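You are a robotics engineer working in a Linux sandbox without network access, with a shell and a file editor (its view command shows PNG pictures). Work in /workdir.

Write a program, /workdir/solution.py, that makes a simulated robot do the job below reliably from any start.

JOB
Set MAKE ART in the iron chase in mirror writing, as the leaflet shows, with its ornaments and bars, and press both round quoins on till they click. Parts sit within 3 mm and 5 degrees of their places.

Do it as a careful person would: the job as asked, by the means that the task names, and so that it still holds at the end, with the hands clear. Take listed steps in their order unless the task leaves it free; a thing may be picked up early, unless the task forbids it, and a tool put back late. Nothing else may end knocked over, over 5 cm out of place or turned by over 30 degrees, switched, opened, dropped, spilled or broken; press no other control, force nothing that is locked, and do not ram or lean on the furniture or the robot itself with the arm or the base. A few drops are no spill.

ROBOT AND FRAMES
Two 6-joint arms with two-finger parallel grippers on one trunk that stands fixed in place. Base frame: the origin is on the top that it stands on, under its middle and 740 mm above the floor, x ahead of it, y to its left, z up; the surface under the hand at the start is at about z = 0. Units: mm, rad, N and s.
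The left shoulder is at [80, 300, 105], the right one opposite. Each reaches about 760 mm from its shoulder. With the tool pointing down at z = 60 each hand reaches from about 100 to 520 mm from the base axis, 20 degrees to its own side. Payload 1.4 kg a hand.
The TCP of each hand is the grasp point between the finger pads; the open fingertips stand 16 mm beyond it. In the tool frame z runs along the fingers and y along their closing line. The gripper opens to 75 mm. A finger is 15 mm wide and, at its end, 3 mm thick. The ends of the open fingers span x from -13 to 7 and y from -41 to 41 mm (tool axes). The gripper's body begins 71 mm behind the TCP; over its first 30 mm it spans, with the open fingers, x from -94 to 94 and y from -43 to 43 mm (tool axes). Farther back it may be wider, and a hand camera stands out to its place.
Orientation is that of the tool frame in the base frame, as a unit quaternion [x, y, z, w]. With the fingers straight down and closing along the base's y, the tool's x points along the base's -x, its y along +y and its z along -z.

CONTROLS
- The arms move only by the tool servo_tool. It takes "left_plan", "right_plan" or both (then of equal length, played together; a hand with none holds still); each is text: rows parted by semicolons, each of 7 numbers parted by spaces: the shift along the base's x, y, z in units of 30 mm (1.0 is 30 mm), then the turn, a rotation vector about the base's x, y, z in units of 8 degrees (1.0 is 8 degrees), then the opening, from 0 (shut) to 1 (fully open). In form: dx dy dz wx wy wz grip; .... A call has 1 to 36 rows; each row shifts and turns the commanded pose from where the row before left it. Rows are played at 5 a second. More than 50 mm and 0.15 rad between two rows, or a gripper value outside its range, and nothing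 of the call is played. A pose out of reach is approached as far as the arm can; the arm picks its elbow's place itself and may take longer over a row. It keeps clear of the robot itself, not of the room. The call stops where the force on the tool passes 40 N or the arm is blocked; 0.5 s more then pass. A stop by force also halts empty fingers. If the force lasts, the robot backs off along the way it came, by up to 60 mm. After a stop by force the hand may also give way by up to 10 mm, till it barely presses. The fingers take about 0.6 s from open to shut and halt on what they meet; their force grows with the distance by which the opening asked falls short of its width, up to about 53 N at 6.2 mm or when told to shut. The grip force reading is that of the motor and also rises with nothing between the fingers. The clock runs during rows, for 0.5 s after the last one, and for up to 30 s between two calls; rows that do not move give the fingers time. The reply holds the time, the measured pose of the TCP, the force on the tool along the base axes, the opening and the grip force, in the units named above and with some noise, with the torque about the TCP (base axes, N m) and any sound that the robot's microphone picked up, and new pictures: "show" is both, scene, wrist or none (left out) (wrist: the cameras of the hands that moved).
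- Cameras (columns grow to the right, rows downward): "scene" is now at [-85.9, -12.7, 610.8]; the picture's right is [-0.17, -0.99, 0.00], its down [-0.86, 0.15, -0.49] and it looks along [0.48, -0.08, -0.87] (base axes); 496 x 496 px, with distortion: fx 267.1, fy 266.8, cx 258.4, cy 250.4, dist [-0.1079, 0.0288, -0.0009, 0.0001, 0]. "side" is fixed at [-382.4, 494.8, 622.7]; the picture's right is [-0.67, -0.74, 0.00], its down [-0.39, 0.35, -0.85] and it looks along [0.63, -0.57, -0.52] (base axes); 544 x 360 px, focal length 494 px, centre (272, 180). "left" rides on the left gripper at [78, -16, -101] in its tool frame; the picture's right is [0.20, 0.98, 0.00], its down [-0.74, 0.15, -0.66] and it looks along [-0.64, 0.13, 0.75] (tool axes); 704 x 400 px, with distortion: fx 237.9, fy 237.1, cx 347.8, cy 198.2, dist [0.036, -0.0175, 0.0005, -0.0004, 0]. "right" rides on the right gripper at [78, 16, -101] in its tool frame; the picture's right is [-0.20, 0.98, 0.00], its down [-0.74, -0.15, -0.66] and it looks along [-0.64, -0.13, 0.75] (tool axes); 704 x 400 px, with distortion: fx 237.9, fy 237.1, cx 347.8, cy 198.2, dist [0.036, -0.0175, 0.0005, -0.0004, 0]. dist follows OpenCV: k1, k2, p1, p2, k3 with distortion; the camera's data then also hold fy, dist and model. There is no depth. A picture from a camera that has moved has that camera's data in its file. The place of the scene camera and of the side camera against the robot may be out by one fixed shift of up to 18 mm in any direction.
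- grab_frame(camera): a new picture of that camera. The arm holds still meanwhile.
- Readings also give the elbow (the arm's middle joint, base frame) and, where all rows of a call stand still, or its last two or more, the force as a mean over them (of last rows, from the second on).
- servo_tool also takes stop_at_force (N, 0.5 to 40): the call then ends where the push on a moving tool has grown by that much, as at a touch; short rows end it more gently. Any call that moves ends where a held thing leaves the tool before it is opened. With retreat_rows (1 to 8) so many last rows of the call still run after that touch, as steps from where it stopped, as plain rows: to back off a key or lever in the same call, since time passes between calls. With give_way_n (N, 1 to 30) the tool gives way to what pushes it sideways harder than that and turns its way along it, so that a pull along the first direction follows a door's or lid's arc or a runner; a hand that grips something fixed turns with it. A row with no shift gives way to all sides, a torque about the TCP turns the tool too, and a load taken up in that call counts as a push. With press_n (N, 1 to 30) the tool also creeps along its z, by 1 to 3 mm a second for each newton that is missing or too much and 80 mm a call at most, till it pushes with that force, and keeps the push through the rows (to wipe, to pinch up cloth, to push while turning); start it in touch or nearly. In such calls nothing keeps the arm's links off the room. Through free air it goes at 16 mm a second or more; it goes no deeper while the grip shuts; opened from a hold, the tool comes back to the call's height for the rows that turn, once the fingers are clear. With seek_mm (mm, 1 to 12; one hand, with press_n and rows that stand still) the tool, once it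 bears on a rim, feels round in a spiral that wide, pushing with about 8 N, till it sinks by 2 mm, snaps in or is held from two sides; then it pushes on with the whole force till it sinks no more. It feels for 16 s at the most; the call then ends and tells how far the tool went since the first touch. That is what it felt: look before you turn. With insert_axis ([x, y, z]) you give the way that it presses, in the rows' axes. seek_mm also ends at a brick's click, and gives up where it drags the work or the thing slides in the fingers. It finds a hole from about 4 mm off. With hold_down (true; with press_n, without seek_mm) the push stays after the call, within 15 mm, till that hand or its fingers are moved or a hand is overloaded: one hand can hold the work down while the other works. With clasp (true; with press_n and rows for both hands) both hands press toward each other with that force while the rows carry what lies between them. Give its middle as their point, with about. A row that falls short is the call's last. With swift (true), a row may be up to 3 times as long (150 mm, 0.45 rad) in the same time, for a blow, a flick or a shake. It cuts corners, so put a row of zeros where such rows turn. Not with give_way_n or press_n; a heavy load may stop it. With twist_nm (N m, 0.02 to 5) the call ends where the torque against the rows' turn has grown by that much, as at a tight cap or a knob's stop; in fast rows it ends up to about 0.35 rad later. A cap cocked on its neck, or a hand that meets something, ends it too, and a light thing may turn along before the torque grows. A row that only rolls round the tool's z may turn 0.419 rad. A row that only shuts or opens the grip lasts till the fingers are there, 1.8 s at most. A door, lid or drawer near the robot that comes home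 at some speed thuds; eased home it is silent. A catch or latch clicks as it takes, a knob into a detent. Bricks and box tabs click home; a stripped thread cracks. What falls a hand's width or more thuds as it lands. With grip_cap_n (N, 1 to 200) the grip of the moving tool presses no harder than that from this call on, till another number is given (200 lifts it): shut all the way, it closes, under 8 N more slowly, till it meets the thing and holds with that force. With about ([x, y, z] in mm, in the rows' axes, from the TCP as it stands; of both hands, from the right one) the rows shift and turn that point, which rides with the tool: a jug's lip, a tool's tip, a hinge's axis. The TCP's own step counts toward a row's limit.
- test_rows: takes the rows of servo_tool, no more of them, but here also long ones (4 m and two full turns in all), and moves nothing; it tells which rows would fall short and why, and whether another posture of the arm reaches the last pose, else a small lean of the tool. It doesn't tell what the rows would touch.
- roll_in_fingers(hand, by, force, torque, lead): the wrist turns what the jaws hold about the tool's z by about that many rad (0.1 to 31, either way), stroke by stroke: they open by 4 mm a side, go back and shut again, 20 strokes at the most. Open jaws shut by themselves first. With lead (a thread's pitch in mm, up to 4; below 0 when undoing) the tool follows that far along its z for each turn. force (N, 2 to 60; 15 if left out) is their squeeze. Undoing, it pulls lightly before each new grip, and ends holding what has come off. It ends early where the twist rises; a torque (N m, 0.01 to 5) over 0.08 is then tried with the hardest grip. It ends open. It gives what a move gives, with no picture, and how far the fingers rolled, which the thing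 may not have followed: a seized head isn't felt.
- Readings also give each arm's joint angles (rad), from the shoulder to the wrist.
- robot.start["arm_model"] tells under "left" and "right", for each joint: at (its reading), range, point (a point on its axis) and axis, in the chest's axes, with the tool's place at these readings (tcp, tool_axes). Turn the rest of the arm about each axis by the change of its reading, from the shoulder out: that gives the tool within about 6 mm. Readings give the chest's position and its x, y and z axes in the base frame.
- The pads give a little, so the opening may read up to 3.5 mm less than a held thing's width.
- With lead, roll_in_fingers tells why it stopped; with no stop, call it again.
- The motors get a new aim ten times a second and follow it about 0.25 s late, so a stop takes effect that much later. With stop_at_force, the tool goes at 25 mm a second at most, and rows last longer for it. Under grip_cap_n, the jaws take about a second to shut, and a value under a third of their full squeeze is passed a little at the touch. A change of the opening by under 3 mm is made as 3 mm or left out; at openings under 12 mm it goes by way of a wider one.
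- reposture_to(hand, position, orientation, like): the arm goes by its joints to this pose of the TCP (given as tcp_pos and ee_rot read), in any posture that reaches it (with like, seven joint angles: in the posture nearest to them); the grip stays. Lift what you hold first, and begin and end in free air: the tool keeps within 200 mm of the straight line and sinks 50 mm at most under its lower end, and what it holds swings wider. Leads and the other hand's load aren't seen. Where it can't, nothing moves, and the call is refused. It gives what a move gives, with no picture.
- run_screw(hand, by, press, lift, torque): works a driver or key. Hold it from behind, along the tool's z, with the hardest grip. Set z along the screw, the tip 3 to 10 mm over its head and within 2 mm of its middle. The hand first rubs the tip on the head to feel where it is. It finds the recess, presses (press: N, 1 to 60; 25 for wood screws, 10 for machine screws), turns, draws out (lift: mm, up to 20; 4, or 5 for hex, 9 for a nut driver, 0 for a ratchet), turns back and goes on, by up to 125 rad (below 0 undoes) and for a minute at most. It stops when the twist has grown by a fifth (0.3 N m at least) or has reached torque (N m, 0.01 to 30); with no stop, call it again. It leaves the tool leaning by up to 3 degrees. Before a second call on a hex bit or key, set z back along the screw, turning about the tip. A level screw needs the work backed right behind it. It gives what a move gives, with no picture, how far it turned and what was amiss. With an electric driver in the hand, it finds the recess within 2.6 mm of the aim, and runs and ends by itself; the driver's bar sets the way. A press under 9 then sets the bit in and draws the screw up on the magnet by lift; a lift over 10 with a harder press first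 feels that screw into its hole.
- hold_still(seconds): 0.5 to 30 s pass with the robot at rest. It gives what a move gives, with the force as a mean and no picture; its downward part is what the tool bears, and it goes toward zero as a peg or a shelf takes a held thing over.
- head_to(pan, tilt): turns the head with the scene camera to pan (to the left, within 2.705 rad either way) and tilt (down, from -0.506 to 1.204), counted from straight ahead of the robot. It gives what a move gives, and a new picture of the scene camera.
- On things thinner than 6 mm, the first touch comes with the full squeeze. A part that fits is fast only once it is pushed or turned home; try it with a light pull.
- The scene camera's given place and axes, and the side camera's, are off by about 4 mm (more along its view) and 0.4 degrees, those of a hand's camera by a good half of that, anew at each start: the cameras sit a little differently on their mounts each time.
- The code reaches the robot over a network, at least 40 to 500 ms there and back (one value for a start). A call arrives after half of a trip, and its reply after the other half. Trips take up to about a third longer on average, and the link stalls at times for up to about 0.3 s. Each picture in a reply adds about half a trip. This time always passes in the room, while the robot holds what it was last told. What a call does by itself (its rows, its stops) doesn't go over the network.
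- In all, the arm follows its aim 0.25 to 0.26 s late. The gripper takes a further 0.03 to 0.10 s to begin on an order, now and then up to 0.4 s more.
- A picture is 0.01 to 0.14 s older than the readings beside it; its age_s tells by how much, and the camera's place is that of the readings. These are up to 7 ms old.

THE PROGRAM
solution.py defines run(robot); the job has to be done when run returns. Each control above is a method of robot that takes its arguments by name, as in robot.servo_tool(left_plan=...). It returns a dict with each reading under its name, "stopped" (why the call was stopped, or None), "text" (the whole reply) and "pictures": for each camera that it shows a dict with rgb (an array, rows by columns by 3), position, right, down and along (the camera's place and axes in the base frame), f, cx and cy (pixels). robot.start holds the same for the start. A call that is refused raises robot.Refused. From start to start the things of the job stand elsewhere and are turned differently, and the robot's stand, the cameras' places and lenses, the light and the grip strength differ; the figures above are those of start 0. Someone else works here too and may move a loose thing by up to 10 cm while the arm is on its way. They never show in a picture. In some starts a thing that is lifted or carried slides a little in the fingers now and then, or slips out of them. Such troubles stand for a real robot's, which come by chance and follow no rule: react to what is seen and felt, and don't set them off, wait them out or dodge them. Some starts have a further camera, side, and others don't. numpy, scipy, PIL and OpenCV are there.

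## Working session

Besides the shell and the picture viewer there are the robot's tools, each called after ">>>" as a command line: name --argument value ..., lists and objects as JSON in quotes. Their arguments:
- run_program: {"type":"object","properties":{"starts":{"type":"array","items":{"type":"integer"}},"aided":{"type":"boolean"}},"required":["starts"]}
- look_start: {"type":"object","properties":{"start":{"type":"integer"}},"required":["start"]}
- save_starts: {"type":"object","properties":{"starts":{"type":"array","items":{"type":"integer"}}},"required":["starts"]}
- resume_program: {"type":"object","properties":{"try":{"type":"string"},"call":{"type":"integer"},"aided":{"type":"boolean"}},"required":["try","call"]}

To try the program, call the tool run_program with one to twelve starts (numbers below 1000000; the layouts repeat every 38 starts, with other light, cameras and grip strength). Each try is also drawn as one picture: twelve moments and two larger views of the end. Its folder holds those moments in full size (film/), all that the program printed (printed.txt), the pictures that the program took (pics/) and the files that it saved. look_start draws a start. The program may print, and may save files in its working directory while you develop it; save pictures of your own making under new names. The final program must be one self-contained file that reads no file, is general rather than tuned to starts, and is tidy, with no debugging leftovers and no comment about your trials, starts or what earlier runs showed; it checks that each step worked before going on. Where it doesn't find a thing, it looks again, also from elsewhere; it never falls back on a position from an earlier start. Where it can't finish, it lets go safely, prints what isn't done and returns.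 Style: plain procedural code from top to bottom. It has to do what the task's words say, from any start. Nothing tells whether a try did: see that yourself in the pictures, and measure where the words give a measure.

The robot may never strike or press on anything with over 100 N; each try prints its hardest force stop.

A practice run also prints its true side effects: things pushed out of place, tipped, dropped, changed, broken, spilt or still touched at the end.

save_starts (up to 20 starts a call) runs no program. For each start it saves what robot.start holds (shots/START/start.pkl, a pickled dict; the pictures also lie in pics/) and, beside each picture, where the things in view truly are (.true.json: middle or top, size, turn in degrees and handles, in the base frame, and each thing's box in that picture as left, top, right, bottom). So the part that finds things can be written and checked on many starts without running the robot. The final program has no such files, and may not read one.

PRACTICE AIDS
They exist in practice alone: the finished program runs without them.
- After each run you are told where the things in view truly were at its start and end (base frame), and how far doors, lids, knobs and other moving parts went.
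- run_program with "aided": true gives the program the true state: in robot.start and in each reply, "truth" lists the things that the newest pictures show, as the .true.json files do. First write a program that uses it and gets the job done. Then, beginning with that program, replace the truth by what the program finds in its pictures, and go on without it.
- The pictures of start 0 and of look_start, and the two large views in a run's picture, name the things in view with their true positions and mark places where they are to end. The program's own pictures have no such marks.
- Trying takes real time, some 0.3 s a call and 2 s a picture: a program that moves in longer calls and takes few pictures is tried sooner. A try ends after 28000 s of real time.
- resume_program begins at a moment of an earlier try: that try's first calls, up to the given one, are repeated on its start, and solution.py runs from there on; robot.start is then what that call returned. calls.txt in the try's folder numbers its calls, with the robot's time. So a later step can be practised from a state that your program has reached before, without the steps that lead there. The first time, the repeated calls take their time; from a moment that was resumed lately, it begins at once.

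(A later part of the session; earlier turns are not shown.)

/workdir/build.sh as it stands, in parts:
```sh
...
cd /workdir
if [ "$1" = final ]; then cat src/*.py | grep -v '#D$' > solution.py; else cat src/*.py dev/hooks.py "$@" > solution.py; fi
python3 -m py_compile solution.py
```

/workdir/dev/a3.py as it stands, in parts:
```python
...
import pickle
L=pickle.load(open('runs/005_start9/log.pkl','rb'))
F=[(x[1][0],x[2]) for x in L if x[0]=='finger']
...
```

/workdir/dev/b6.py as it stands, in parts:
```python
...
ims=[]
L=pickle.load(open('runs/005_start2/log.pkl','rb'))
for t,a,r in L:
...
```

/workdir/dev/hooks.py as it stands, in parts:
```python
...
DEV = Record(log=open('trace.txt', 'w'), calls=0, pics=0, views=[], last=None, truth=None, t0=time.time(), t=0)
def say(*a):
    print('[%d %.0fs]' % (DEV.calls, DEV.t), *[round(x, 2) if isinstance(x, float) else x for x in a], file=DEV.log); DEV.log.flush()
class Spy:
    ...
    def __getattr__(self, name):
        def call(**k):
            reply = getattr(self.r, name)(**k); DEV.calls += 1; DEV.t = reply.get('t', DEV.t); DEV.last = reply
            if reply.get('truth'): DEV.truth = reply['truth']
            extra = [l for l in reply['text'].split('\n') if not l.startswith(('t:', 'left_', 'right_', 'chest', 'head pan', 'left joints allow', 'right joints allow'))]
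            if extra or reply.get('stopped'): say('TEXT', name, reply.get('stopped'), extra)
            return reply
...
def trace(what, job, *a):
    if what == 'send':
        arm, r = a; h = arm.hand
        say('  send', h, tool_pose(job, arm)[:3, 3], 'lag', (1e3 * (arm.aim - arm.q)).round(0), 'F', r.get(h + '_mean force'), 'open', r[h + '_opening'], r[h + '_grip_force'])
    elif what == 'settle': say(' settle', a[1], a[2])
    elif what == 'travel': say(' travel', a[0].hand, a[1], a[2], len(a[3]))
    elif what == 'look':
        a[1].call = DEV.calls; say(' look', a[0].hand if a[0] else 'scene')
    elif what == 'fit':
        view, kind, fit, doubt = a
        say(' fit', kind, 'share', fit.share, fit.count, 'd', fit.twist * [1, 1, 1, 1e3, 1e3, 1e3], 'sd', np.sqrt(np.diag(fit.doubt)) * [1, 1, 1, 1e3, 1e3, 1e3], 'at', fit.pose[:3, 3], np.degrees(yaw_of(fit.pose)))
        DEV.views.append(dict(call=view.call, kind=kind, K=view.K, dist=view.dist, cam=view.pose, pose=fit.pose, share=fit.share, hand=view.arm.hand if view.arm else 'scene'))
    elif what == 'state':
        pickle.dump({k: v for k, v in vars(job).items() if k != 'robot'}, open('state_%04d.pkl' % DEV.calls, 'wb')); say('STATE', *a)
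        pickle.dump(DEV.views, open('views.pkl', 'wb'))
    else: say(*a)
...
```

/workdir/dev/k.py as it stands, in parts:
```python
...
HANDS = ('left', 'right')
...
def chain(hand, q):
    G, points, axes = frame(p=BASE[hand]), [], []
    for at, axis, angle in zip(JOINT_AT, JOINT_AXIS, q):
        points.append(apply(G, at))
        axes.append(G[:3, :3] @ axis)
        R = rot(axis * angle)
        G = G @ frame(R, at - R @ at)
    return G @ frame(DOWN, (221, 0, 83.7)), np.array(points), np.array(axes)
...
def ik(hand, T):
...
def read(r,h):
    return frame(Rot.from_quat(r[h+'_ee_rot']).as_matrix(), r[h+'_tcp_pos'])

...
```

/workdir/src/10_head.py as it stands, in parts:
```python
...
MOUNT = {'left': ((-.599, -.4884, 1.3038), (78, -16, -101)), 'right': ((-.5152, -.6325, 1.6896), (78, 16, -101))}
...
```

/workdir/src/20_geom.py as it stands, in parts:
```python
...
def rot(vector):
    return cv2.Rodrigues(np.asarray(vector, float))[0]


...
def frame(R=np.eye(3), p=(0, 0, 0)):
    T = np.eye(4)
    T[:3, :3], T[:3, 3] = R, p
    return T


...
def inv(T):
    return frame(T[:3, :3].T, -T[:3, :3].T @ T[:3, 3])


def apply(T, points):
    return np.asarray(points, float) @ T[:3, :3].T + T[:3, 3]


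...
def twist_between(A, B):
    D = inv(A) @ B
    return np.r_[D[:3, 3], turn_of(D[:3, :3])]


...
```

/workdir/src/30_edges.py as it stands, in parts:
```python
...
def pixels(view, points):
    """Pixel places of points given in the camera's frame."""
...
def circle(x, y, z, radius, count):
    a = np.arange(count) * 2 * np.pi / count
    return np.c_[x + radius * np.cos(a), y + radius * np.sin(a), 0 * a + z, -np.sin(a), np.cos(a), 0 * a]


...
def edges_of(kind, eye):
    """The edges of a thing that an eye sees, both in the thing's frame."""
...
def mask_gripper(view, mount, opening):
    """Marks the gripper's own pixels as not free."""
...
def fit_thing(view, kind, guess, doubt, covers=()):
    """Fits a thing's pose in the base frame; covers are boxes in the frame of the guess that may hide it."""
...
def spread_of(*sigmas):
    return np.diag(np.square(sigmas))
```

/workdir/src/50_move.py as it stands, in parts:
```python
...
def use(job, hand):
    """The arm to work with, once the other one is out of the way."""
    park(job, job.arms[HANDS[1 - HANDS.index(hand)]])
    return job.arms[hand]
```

View /workdir/runs/009_start29/film.png

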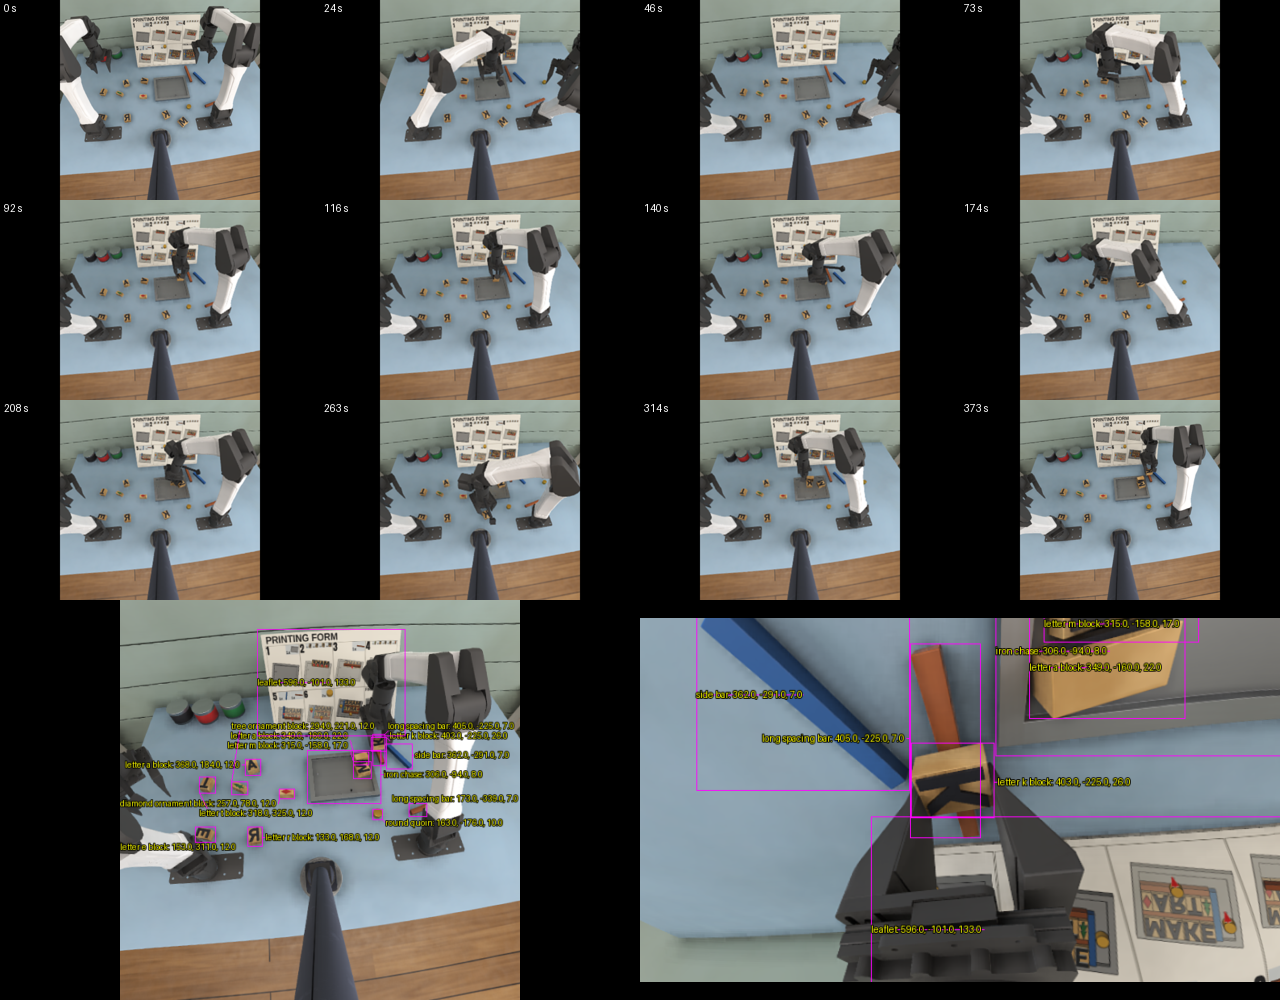

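```bash
cd /workdir && cat > dev/lib.py <<'E'
import pickle,time,glob,sys,json,os
exec(''.join(open(f).read() for f in sorted(glob.glob('/workdir/src/*.py'))))
np.set_printoptions(suppress=True,linewidth=220,precision=2)
def trace(*a): pass
def load_view(run,rec):
    f=glob.glob(f"/workdir/runs/{run}/pics/{rec['call']:03d}_{rec['hand']}.png")[0]
    rgb=cv2.imread(f)[:,:,::-1].astype(np.float32)
    return Record(pose=rec['cam'],K=rec['K'],dist=rec['dist'],rgb=rgb,free=np.ones(rgb.shape[:2],np.uint8))
def draw(view,items,s=2):
    im=cv2.resize(view.rgb[:,:,::-1].astype(np.uint8),None,fx=s,fy=s,interpolation=cv2.INTER_CUBIC)
    for kind,pose in items:
        T=inv(view.pose)@pose;E=edges_of(kind,inv(T)[:3,3])
        for p in pixels(view,apply(T,E[:,:3])): cv2.circle(im,tuple(np.rint((p+.5)*s-.5).astype(int).tolist()),1,(0,255,0),-1)
    return im
def show(run,calls,s=2,out='/workdir/v/a.png',cols=1,crop=None):
    V=pickle.load(open(f'/workdir/runs/{run}/views.pkl','rb'));ims=[]
    for c in calls:
        R=[r for r in V if r['call']==c]
        if R: im=draw(load_view(run,R[-1]),[(r['kind'],r['pose']) for r in R],s)
        else: im=cv2.resize(cv2.imread(glob.glob(f'/workdir/runs/{run}/pics/{c:03d}_*.png')[0]),None,fx=s,fy=s,interpolation=cv2.INTER_CUBIC)
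        if crop: im=im[int(crop[1]*s):int(crop[3]*s),int(crop[0]*s):int(crop[2]*s)]
        ims.append(cv2.putText(np.ascontiguousarray(im),str(c),(5,22),0,.7,(0,0,255),2))
    H=max(i.shape[0] for i in ims);W=max(i.shape[1] for i in ims)
    ims=[cv2.copyMakeBorder(i,0,H-i.shape[0],0,W-i.shape[1],0) for i in ims]
    while len(ims)%cols: ims.append(ims[0]*0)
    cv2.imwrite(out,np.vstack([np.hstack(ims[i:i+cols]) for i in range(0,len(ims),cols)]))
E
python3 - <<'E'
exec(open('/workdir/dev/lib.py').read())
run='009_start29'
V=pickle.load(open(f'runs/{run}/views.pkl','rb'))
R=[r for r in V if r['call']==51];v=load_view(run,R[1])
mask_gripper(v,frame(rot(MOUNT['right'][0]),MOUNT['right'][1]),75)
f=fit_thing(v,'M',R[1]['pose'],spread_of(3,3,3,.005,.005,.03));print(f.share,twist_between(R[0]['pose'],f.pose))
show(run,[46,51],3,crop=(100,0,600,260))
E
```

```text
Traceback (most recent call last):
  File "<stdin>", line 4, in <module>
  File "<string>", line 6, in load_view
IndexError: list index out of range
```

View /workdir/v/a.png

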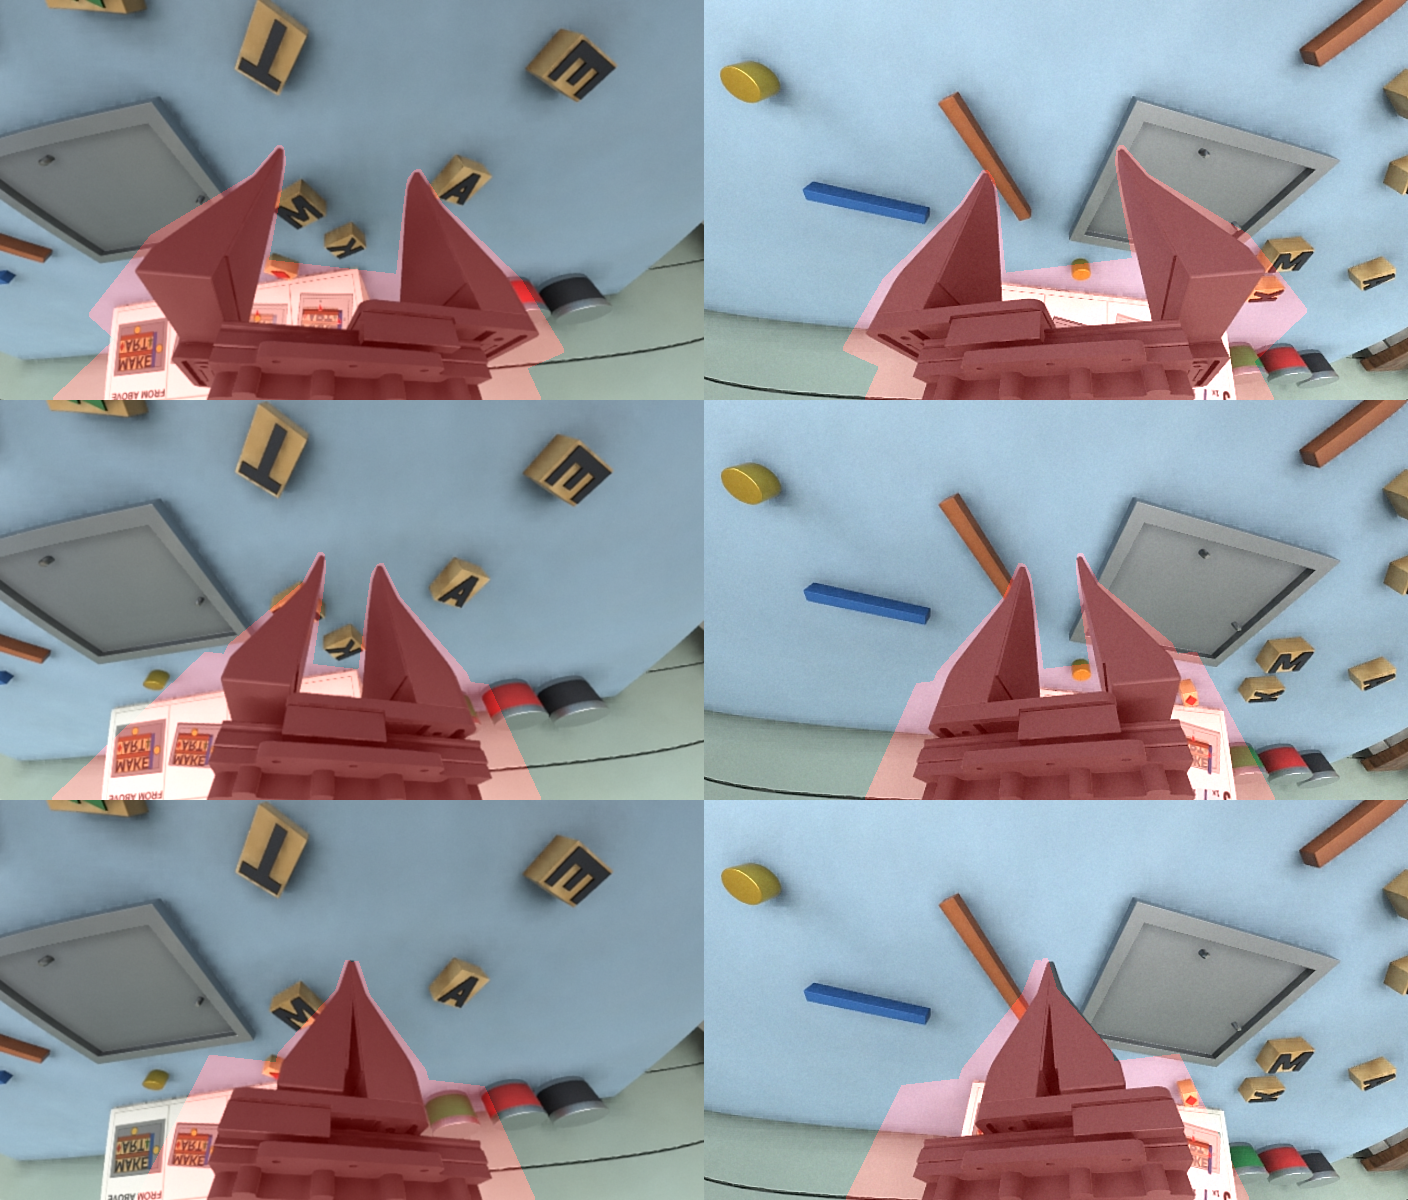

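```bash
cd /workdir && ls runs/009_start29/pics/*.png | xargs -n1 basename | tr '\n' ' '; grep look runs/009_start29/trace.txt | head -30 | tr '\n' ' '; du -sh runs/009_start29; df -h /workdir | tail -1
```

```text
000_left.png 000_right.png 000_scene.png 000_side.png 002_left.png 004_right.png 008_scene.png 011_left.png 013_left.png 017_left.png 019_left.png 022_left.png 026_right.png 029_right.png 032_right.png 034_right.png 037_right.png 041_right.png 049_right.png 052_right.png 054_right.png 060_right.png 067_right.png 069_right.png 085_right.png 088_right.png 099_right.png 105_right.png 115_right.png 118_right.png 123_right.png 129_right.png 135_right.png 137_right.png 148_right.png 151_right.png 165_right.png 170_right.png 178_right.png 181_right.png 186_right.png 192_right.png 197_right.png 199_right.png 209_right.png 211_right.png 226_right.png 230_right.png [9 19s]  look left [11 24s]  look left [13 31s]  look left [15 35s]  look left [17 39s]  look left [20 51s]  look right [22 56s]  look right [24 63s]  look right [26 68s]  look right [28 72s]  look right [31 78s]  look right [37 88s]  look right [39 93s]  look right [41 96s]  look right [46 103s]  look right [51 111s]  look right [53 115s]  look right [66 135s]  look right [68 140s]  look right [78 156s]  look right [82 166s]  look right [91 181s]  look right [93 187s]  look right [98 194s]  look right [103 203s]  look right [108 211s]  look right [110 214s]  look right [120 230s]  look right [122 236s]  look right [135 256s]  look right 18M	runs/009_start29
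/dev/vda        252G  2.7G   79G   4% /
```

```bash
cd /workdir && python3 - <<'E'
s=open('dev/hooks.py').read()
s=s.replace("            if reply.get('truth')","            DEV.pics += len(reply.get('pictures') or {})\n            if reply.get('truth')")
s=s.replace("a[1].call = DEV.calls; say(' look', a[0].hand if a[0] else 'scene')","a[1].call = DEV.pics; say(' look #%d' % DEV.pics, a[0].hand if a[0] else 'scene')")
s=s.replace("extra = [l for l in reply['text'].split('\\n') if not l.startswith(('t:',","extra = [l for l in reply['text'].split('\\n') if not l.startswith(('t:', 'taken', 'stops so far',")
open('dev/hooks.py','w').write(s)
s=open('dev/lib.py').read()
s=s.replace("def load_view","def pic(run,k): return sorted([f for f in glob.glob(f'/workdir/runs/{run}/pics/*.png') if not os.path.basename(f).startswith('000_')],key=lambda f:int(os.path.basename(f).split('_')[0]))[k-1]\ndef load_view")
s=s.replace("""glob.glob(f"/workdir/runs/{run}/pics/{rec['call']:03d}_{rec['hand']}.png")[0]""","pic(run,rec['call'])")
s=s.replace("glob.glob(f'/workdir/runs/{run}/pics/{c:03d}_*.png')[0]","pic(run,c)")
open('dev/lib.py','w').write(s)
E
python3 - <<'E'
exec(open('/workdir/dev/lib.py').read())
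run='009_start29'
V=pickle.load(open(f'runs/{run}/views.pkl','rb'))
if max(r['call'] for r in V)>100:
    cs=sorted({r['call'] for r in V})
    for r in V: r['call']=4+cs.index(r['call'])
    pickle.dump(V,open(f'runs/{run}/views.pkl','wb'))
R=[r for r in V if r['call']==19];v=load_view(run,R[1])
mask_gripper(v,frame(rot(MOUNT['right'][0]),MOUNT['right'][1]),75)
f=fit_thing(v,'M',R[1]['pose'],spread_of(3,3,3,.005,.005,.03));print(f.share,twist_between(R[0]['pose'],f.pose))
show(run,[18,19],3,crop=(100,0,600,260))
E
head -60 runs/009_start29/calls.txt | tail -22
```

```text
0.8210526315789474 [61.4  46.67  5.1   0.   -0.   -0.  ]
39 93.1 s servo_tool
40 94.7 s servo_tool
41 95.6 s servo_tool
42 97.8 s servo_tool
43 99.3 s servo_tool
44 100.7 s servo_tool
45 102.2 s servo_tool
46 103.0 s servo_tool
47 104.7 s servo_tool
48 106.3 s servo_tool
49 108.2 s servo_tool
50 109.8 s servo_tool
51 110.7 s servo_tool
52 113.8 s servo_tool
53 114.6 s servo_tool
54 116.5 s servo_tool
55 117.9 s servo_tool
56 119.3 s servo_tool
57 120.8 s servo_tool
58 122.7 s servo_tool
59 124.3 s servo_tool
60 126.0 s servo_tool
```

View /workdir/v/a.png

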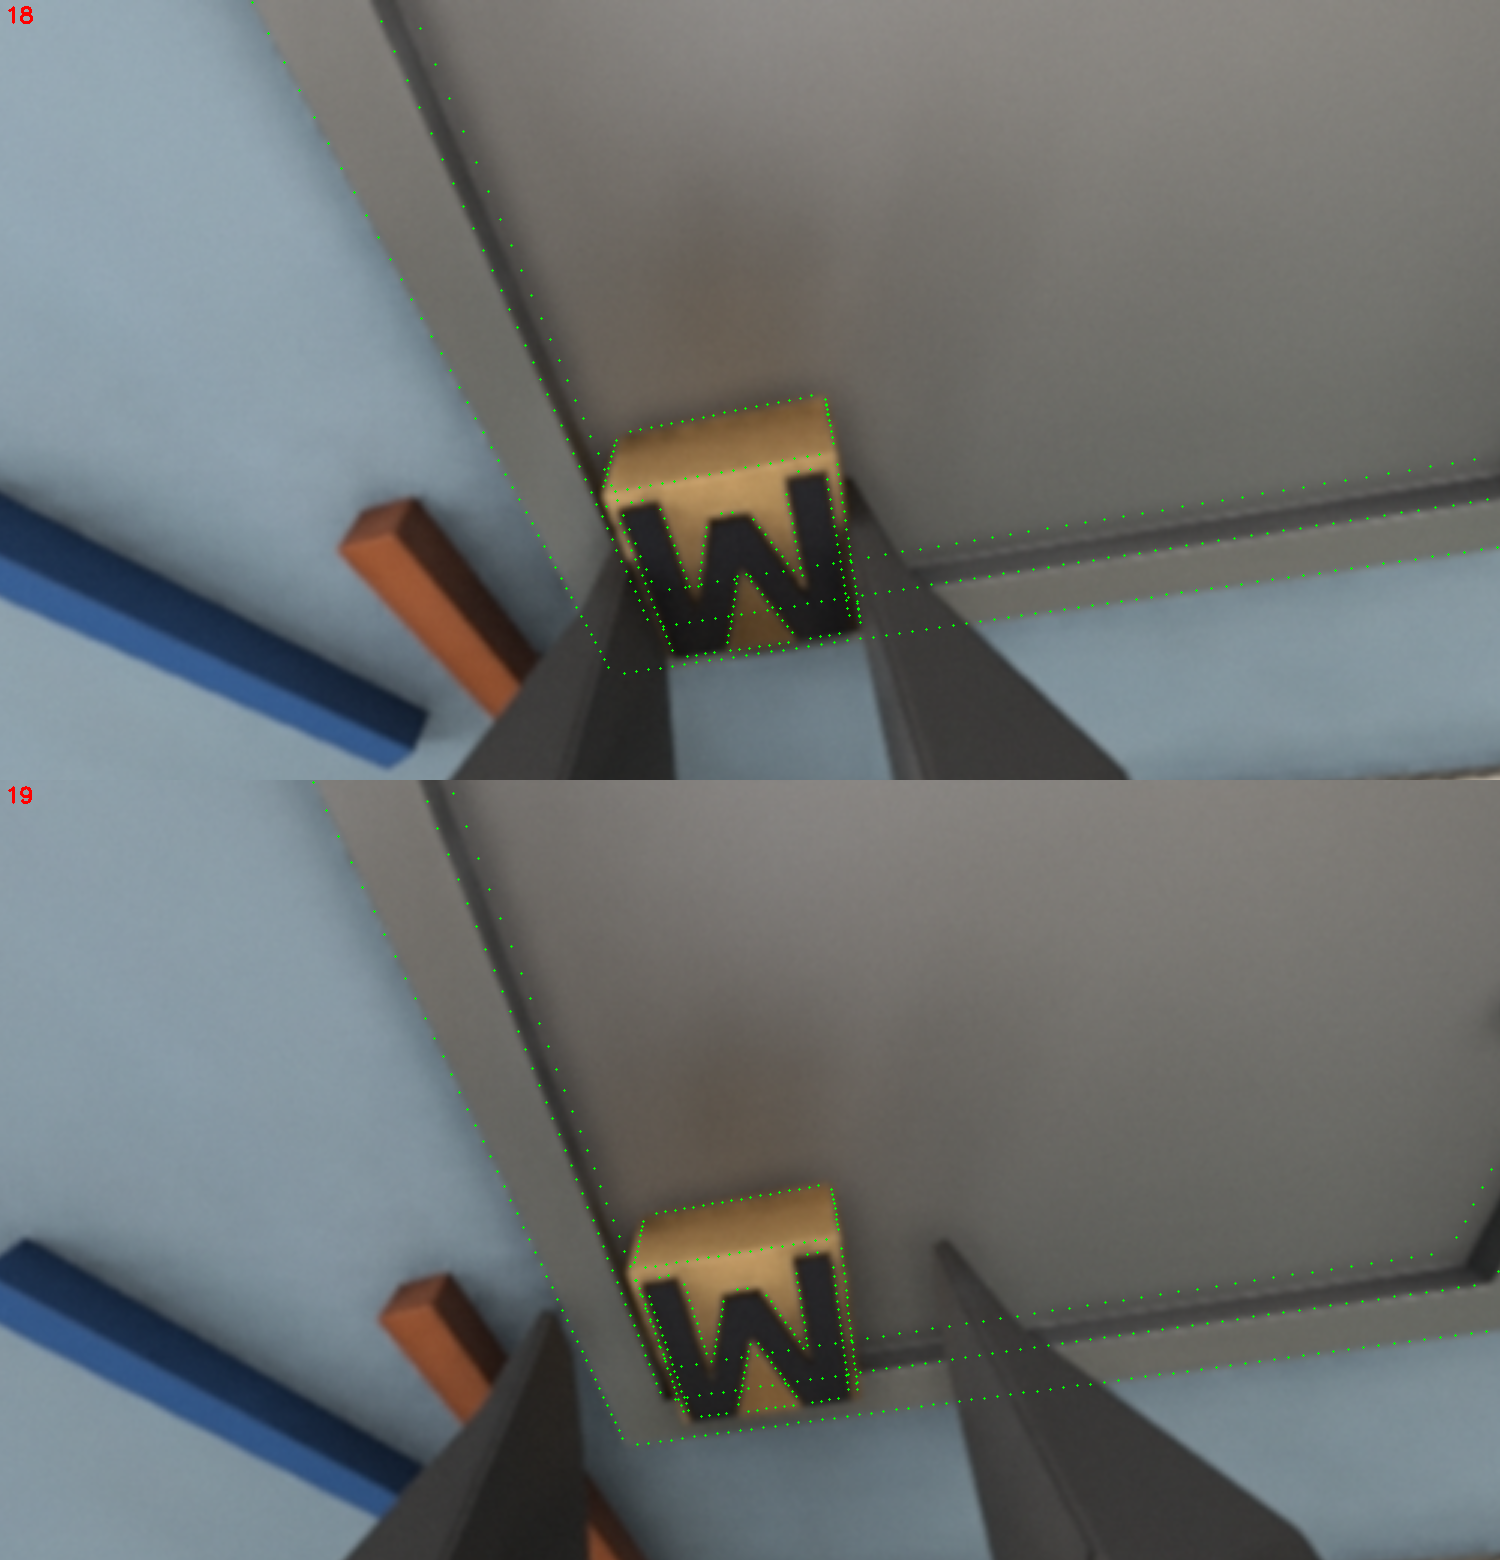

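```bash
cd /workdir && cat > dev/b7.py <<'E'
import sys;sys.path.insert(0,'dev')
from k import *
import pickle
np.set_printoptions(suppress=True,linewidth=200,precision=1)
def grav(h,q):
    T,P,A=chain(h,q)
    cs=[(P[1]+P[2])/2,(P[2]+P[3])/2,P[3],P[4],apply(T,(-40,0,-100))];ms=[1.47,.98,.47,.4,.9];first=[1,2,3,4,5]
    return np.array([sum(np.cross(c-P[j],[0,0,-9.81*m])@A[j] for c,m,f in zip(cs,ms,first) if f>=j) for j in range(6)])/1000
import matplotlib;matplotlib.use('Agg');import matplotlib.pyplot as plt
fig,ax=plt.subplots(4,6,figsize=(20,11))
for n,run in enumerate(('005_start2','005_start9')):
    L=pickle.load(open(f'runs/{run}/log.pkl','rb'))
    for m,h in enumerate(HANDS):
        O=[];Dq=[];Q=[];last=None
        for t,a,r in L:
            if a is None or a[0]!=h: continue
            q=ik(h,read(r,h));qc=ik(h,a[1])
            if last is not None and t!='finger': O.append(qc-q);Dq.append(q-last);Q.append(q)
            last=q
        O,Dq,Q=map(np.array,(O,Dq,Q));G=np.array([grav(h,q) for q in Q])
        for j in range(6):
            k=np.abs(Dq[:,j])>.003
            ax[2*n+m,j].scatter(G[k,j] if j in(1,2,3) else Q[k,j],1e3*O[k,j],c=np.where(Dq[k,j]>0,'r','b'),s=6+80*np.minimum(np.abs(Dq[k,j]),.4));ax[2*n+m,j].grid()
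    del L
plt.tight_layout();plt.savefig('v/a.png',dpi=80)
E
python3 dev/b7.py
```

```text
Traceback (most recent call last):
  File "/workdir/dev/b7.py", line 9, in <module>
    import matplotlib;matplotlib.use('Agg');import matplotlib.pyplot as plt
    ^^^^^^^^^^^^^^^^^
ModuleNotFoundError: No module named 'matplotlib'
```

View /workdir/v/a.png

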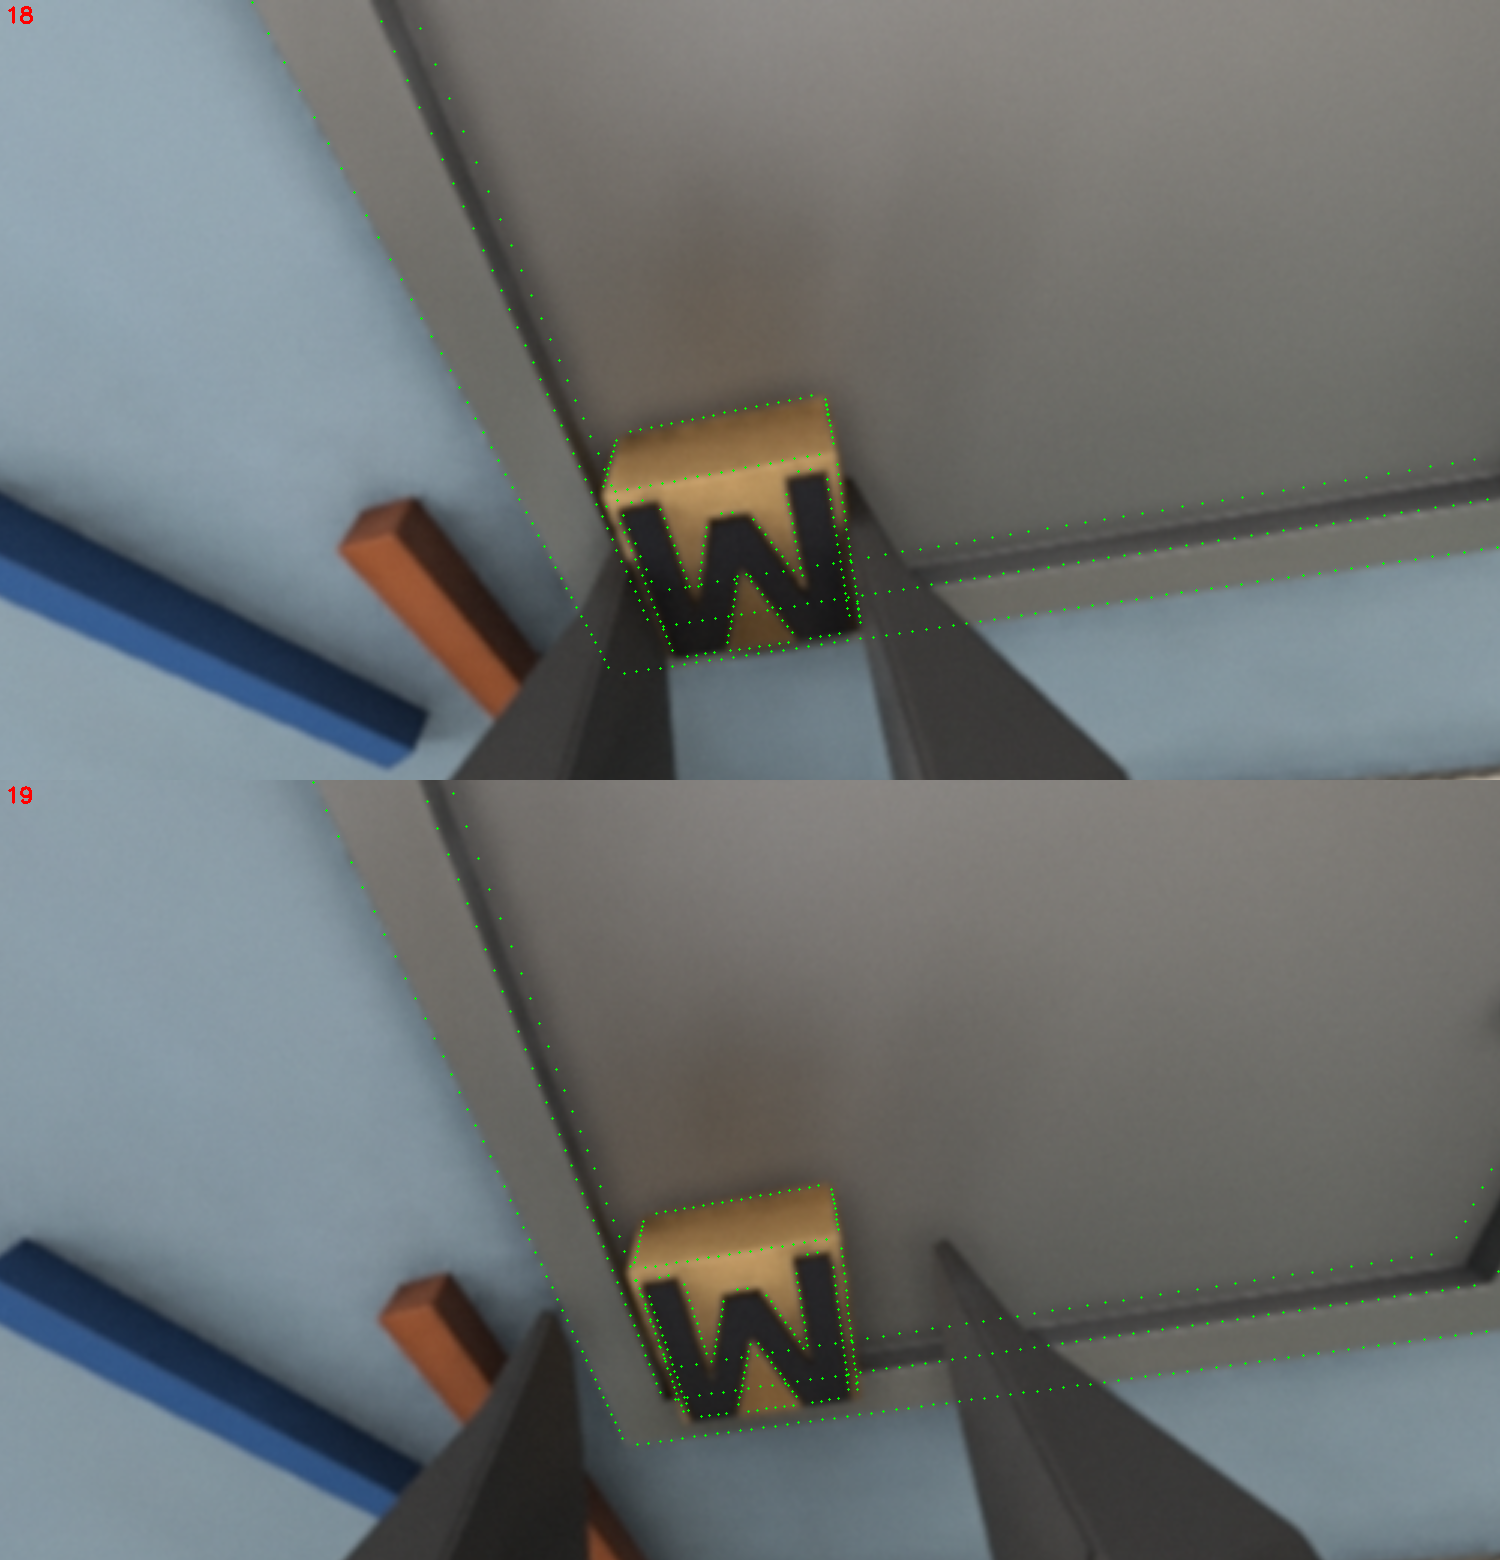

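```bash
cd /workdir && python3 - <<'E'
s=open('dev/b7.py').read()
s=s.replace("import matplotlib;matplotlib.use('Agg');import matplotlib.pyplot as plt\nfig,ax=plt.subplots(4,6,figsize=(20,11))\n","")
s=s.replace("('005_start2','005_start9')","('005_start2','005_start9','005_start18')")
a=s.index("        for j in range(6):\n            k=");s=s[:a]+"""        out=[]
        for j in range(6):
            k=np.abs(Dq[:,j])>.003;sg=np.sign(Dq[k,j]);g=G[k,j]
            A=np.c_[np.ones(k.sum()),sg] if j not in(1,2,3) else np.c_[np.ones(k.sum()),sg,g-g.mean(),sg*(np.abs(g)-np.abs(g).mean())]
            y=1e3*O[k,j];w=np.ones(len(y))
            for it in range(10):
                x=np.linalg.lstsq(A*w[:,None],y*w,rcond=None)[0];e=y-A@x;w=1/np.sqrt(1+(e/2)**2)
            out.append(f'{x} {np.median(np.abs(e))*1.5:.1f}')
        print(run[4:],h,*out,sep=' | ')
    del L
print(G.min(0),G.mean(0),G.max(0))
"""
open('dev/b7.py','w').write(s)
E
python3 dev/b7.py
```

```text
start2 | left | [4.1 3.3] 3.9 | [-4.4 10.   0.   0.9] 3.5 | [1.9 7.1 3.8 6.8] 6.3 | [-2.5  5.5 -0.3  3.7] 4.9 | [-1.2  5.3] 2.1 | [-4.6  7. ] 4.2
start2 | right | [0.2 3.2] 3.1 | [-2.6 12.  -1.2  1.4] 3.0 | [-1.2  9.5 12.4 -3.8] 5.0 | [ -0.5   5.8 -10.3  -2.8] 3.7 | [0.2 6.2] 2.4 | [2.3 6.5] 4.7
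start9 | left | [6.1 4.1] 3.6 | [-5.  10.8 -0.2  1. ] 3.4 | [ 3.4  8.1 -2.3  0.3] 4.4 | [-3.9  6.8  1.2  2.5] 3.6 | [-1.5  5.1] 2.3 | [-6.   6.8] 4.3
start9 | right | [1.7 4.4] 2.7 | [-1.5 10.8 -1.   0.9] 2.5 | [-1.6  7.5  4.5 -1. ] 3.2 | [ -1.    4.8 -19.3 -28.3] 3.1 | [-1.   6.6] 2.5 | [-0.5  6.2] 3.2
start18 | left | [5.6 4.5] 4.1 | [-3.  11.1 -1.3  1.1] 3.9 | [ 2.5  7.  13.4 -5.6] 5.4 | [-3.3  4.1  0.9  3.6] 4.5 | [-1.9  6.3] 1.7 | [-6.4  6.2] 4.8
start18 | right | [0.4 4.9] 2.6 | [-2.4 10.4 -0.6  1.4] 2.7 | [-1.9  8.7  1.6 -3.5] 4.2 | [-1.1  6.2 14.1 12.9] 5.2 | [-1.1  6.4] 2.1 | [0.4 7.7] 3.1
[ 0.   4.   5.2 -0.3 -0.1 -0. ] [ 0.   7.7  5.5 -0.   0.   0. ] [ 0.  11.6  6.   0.4  0.1  0. ]
```

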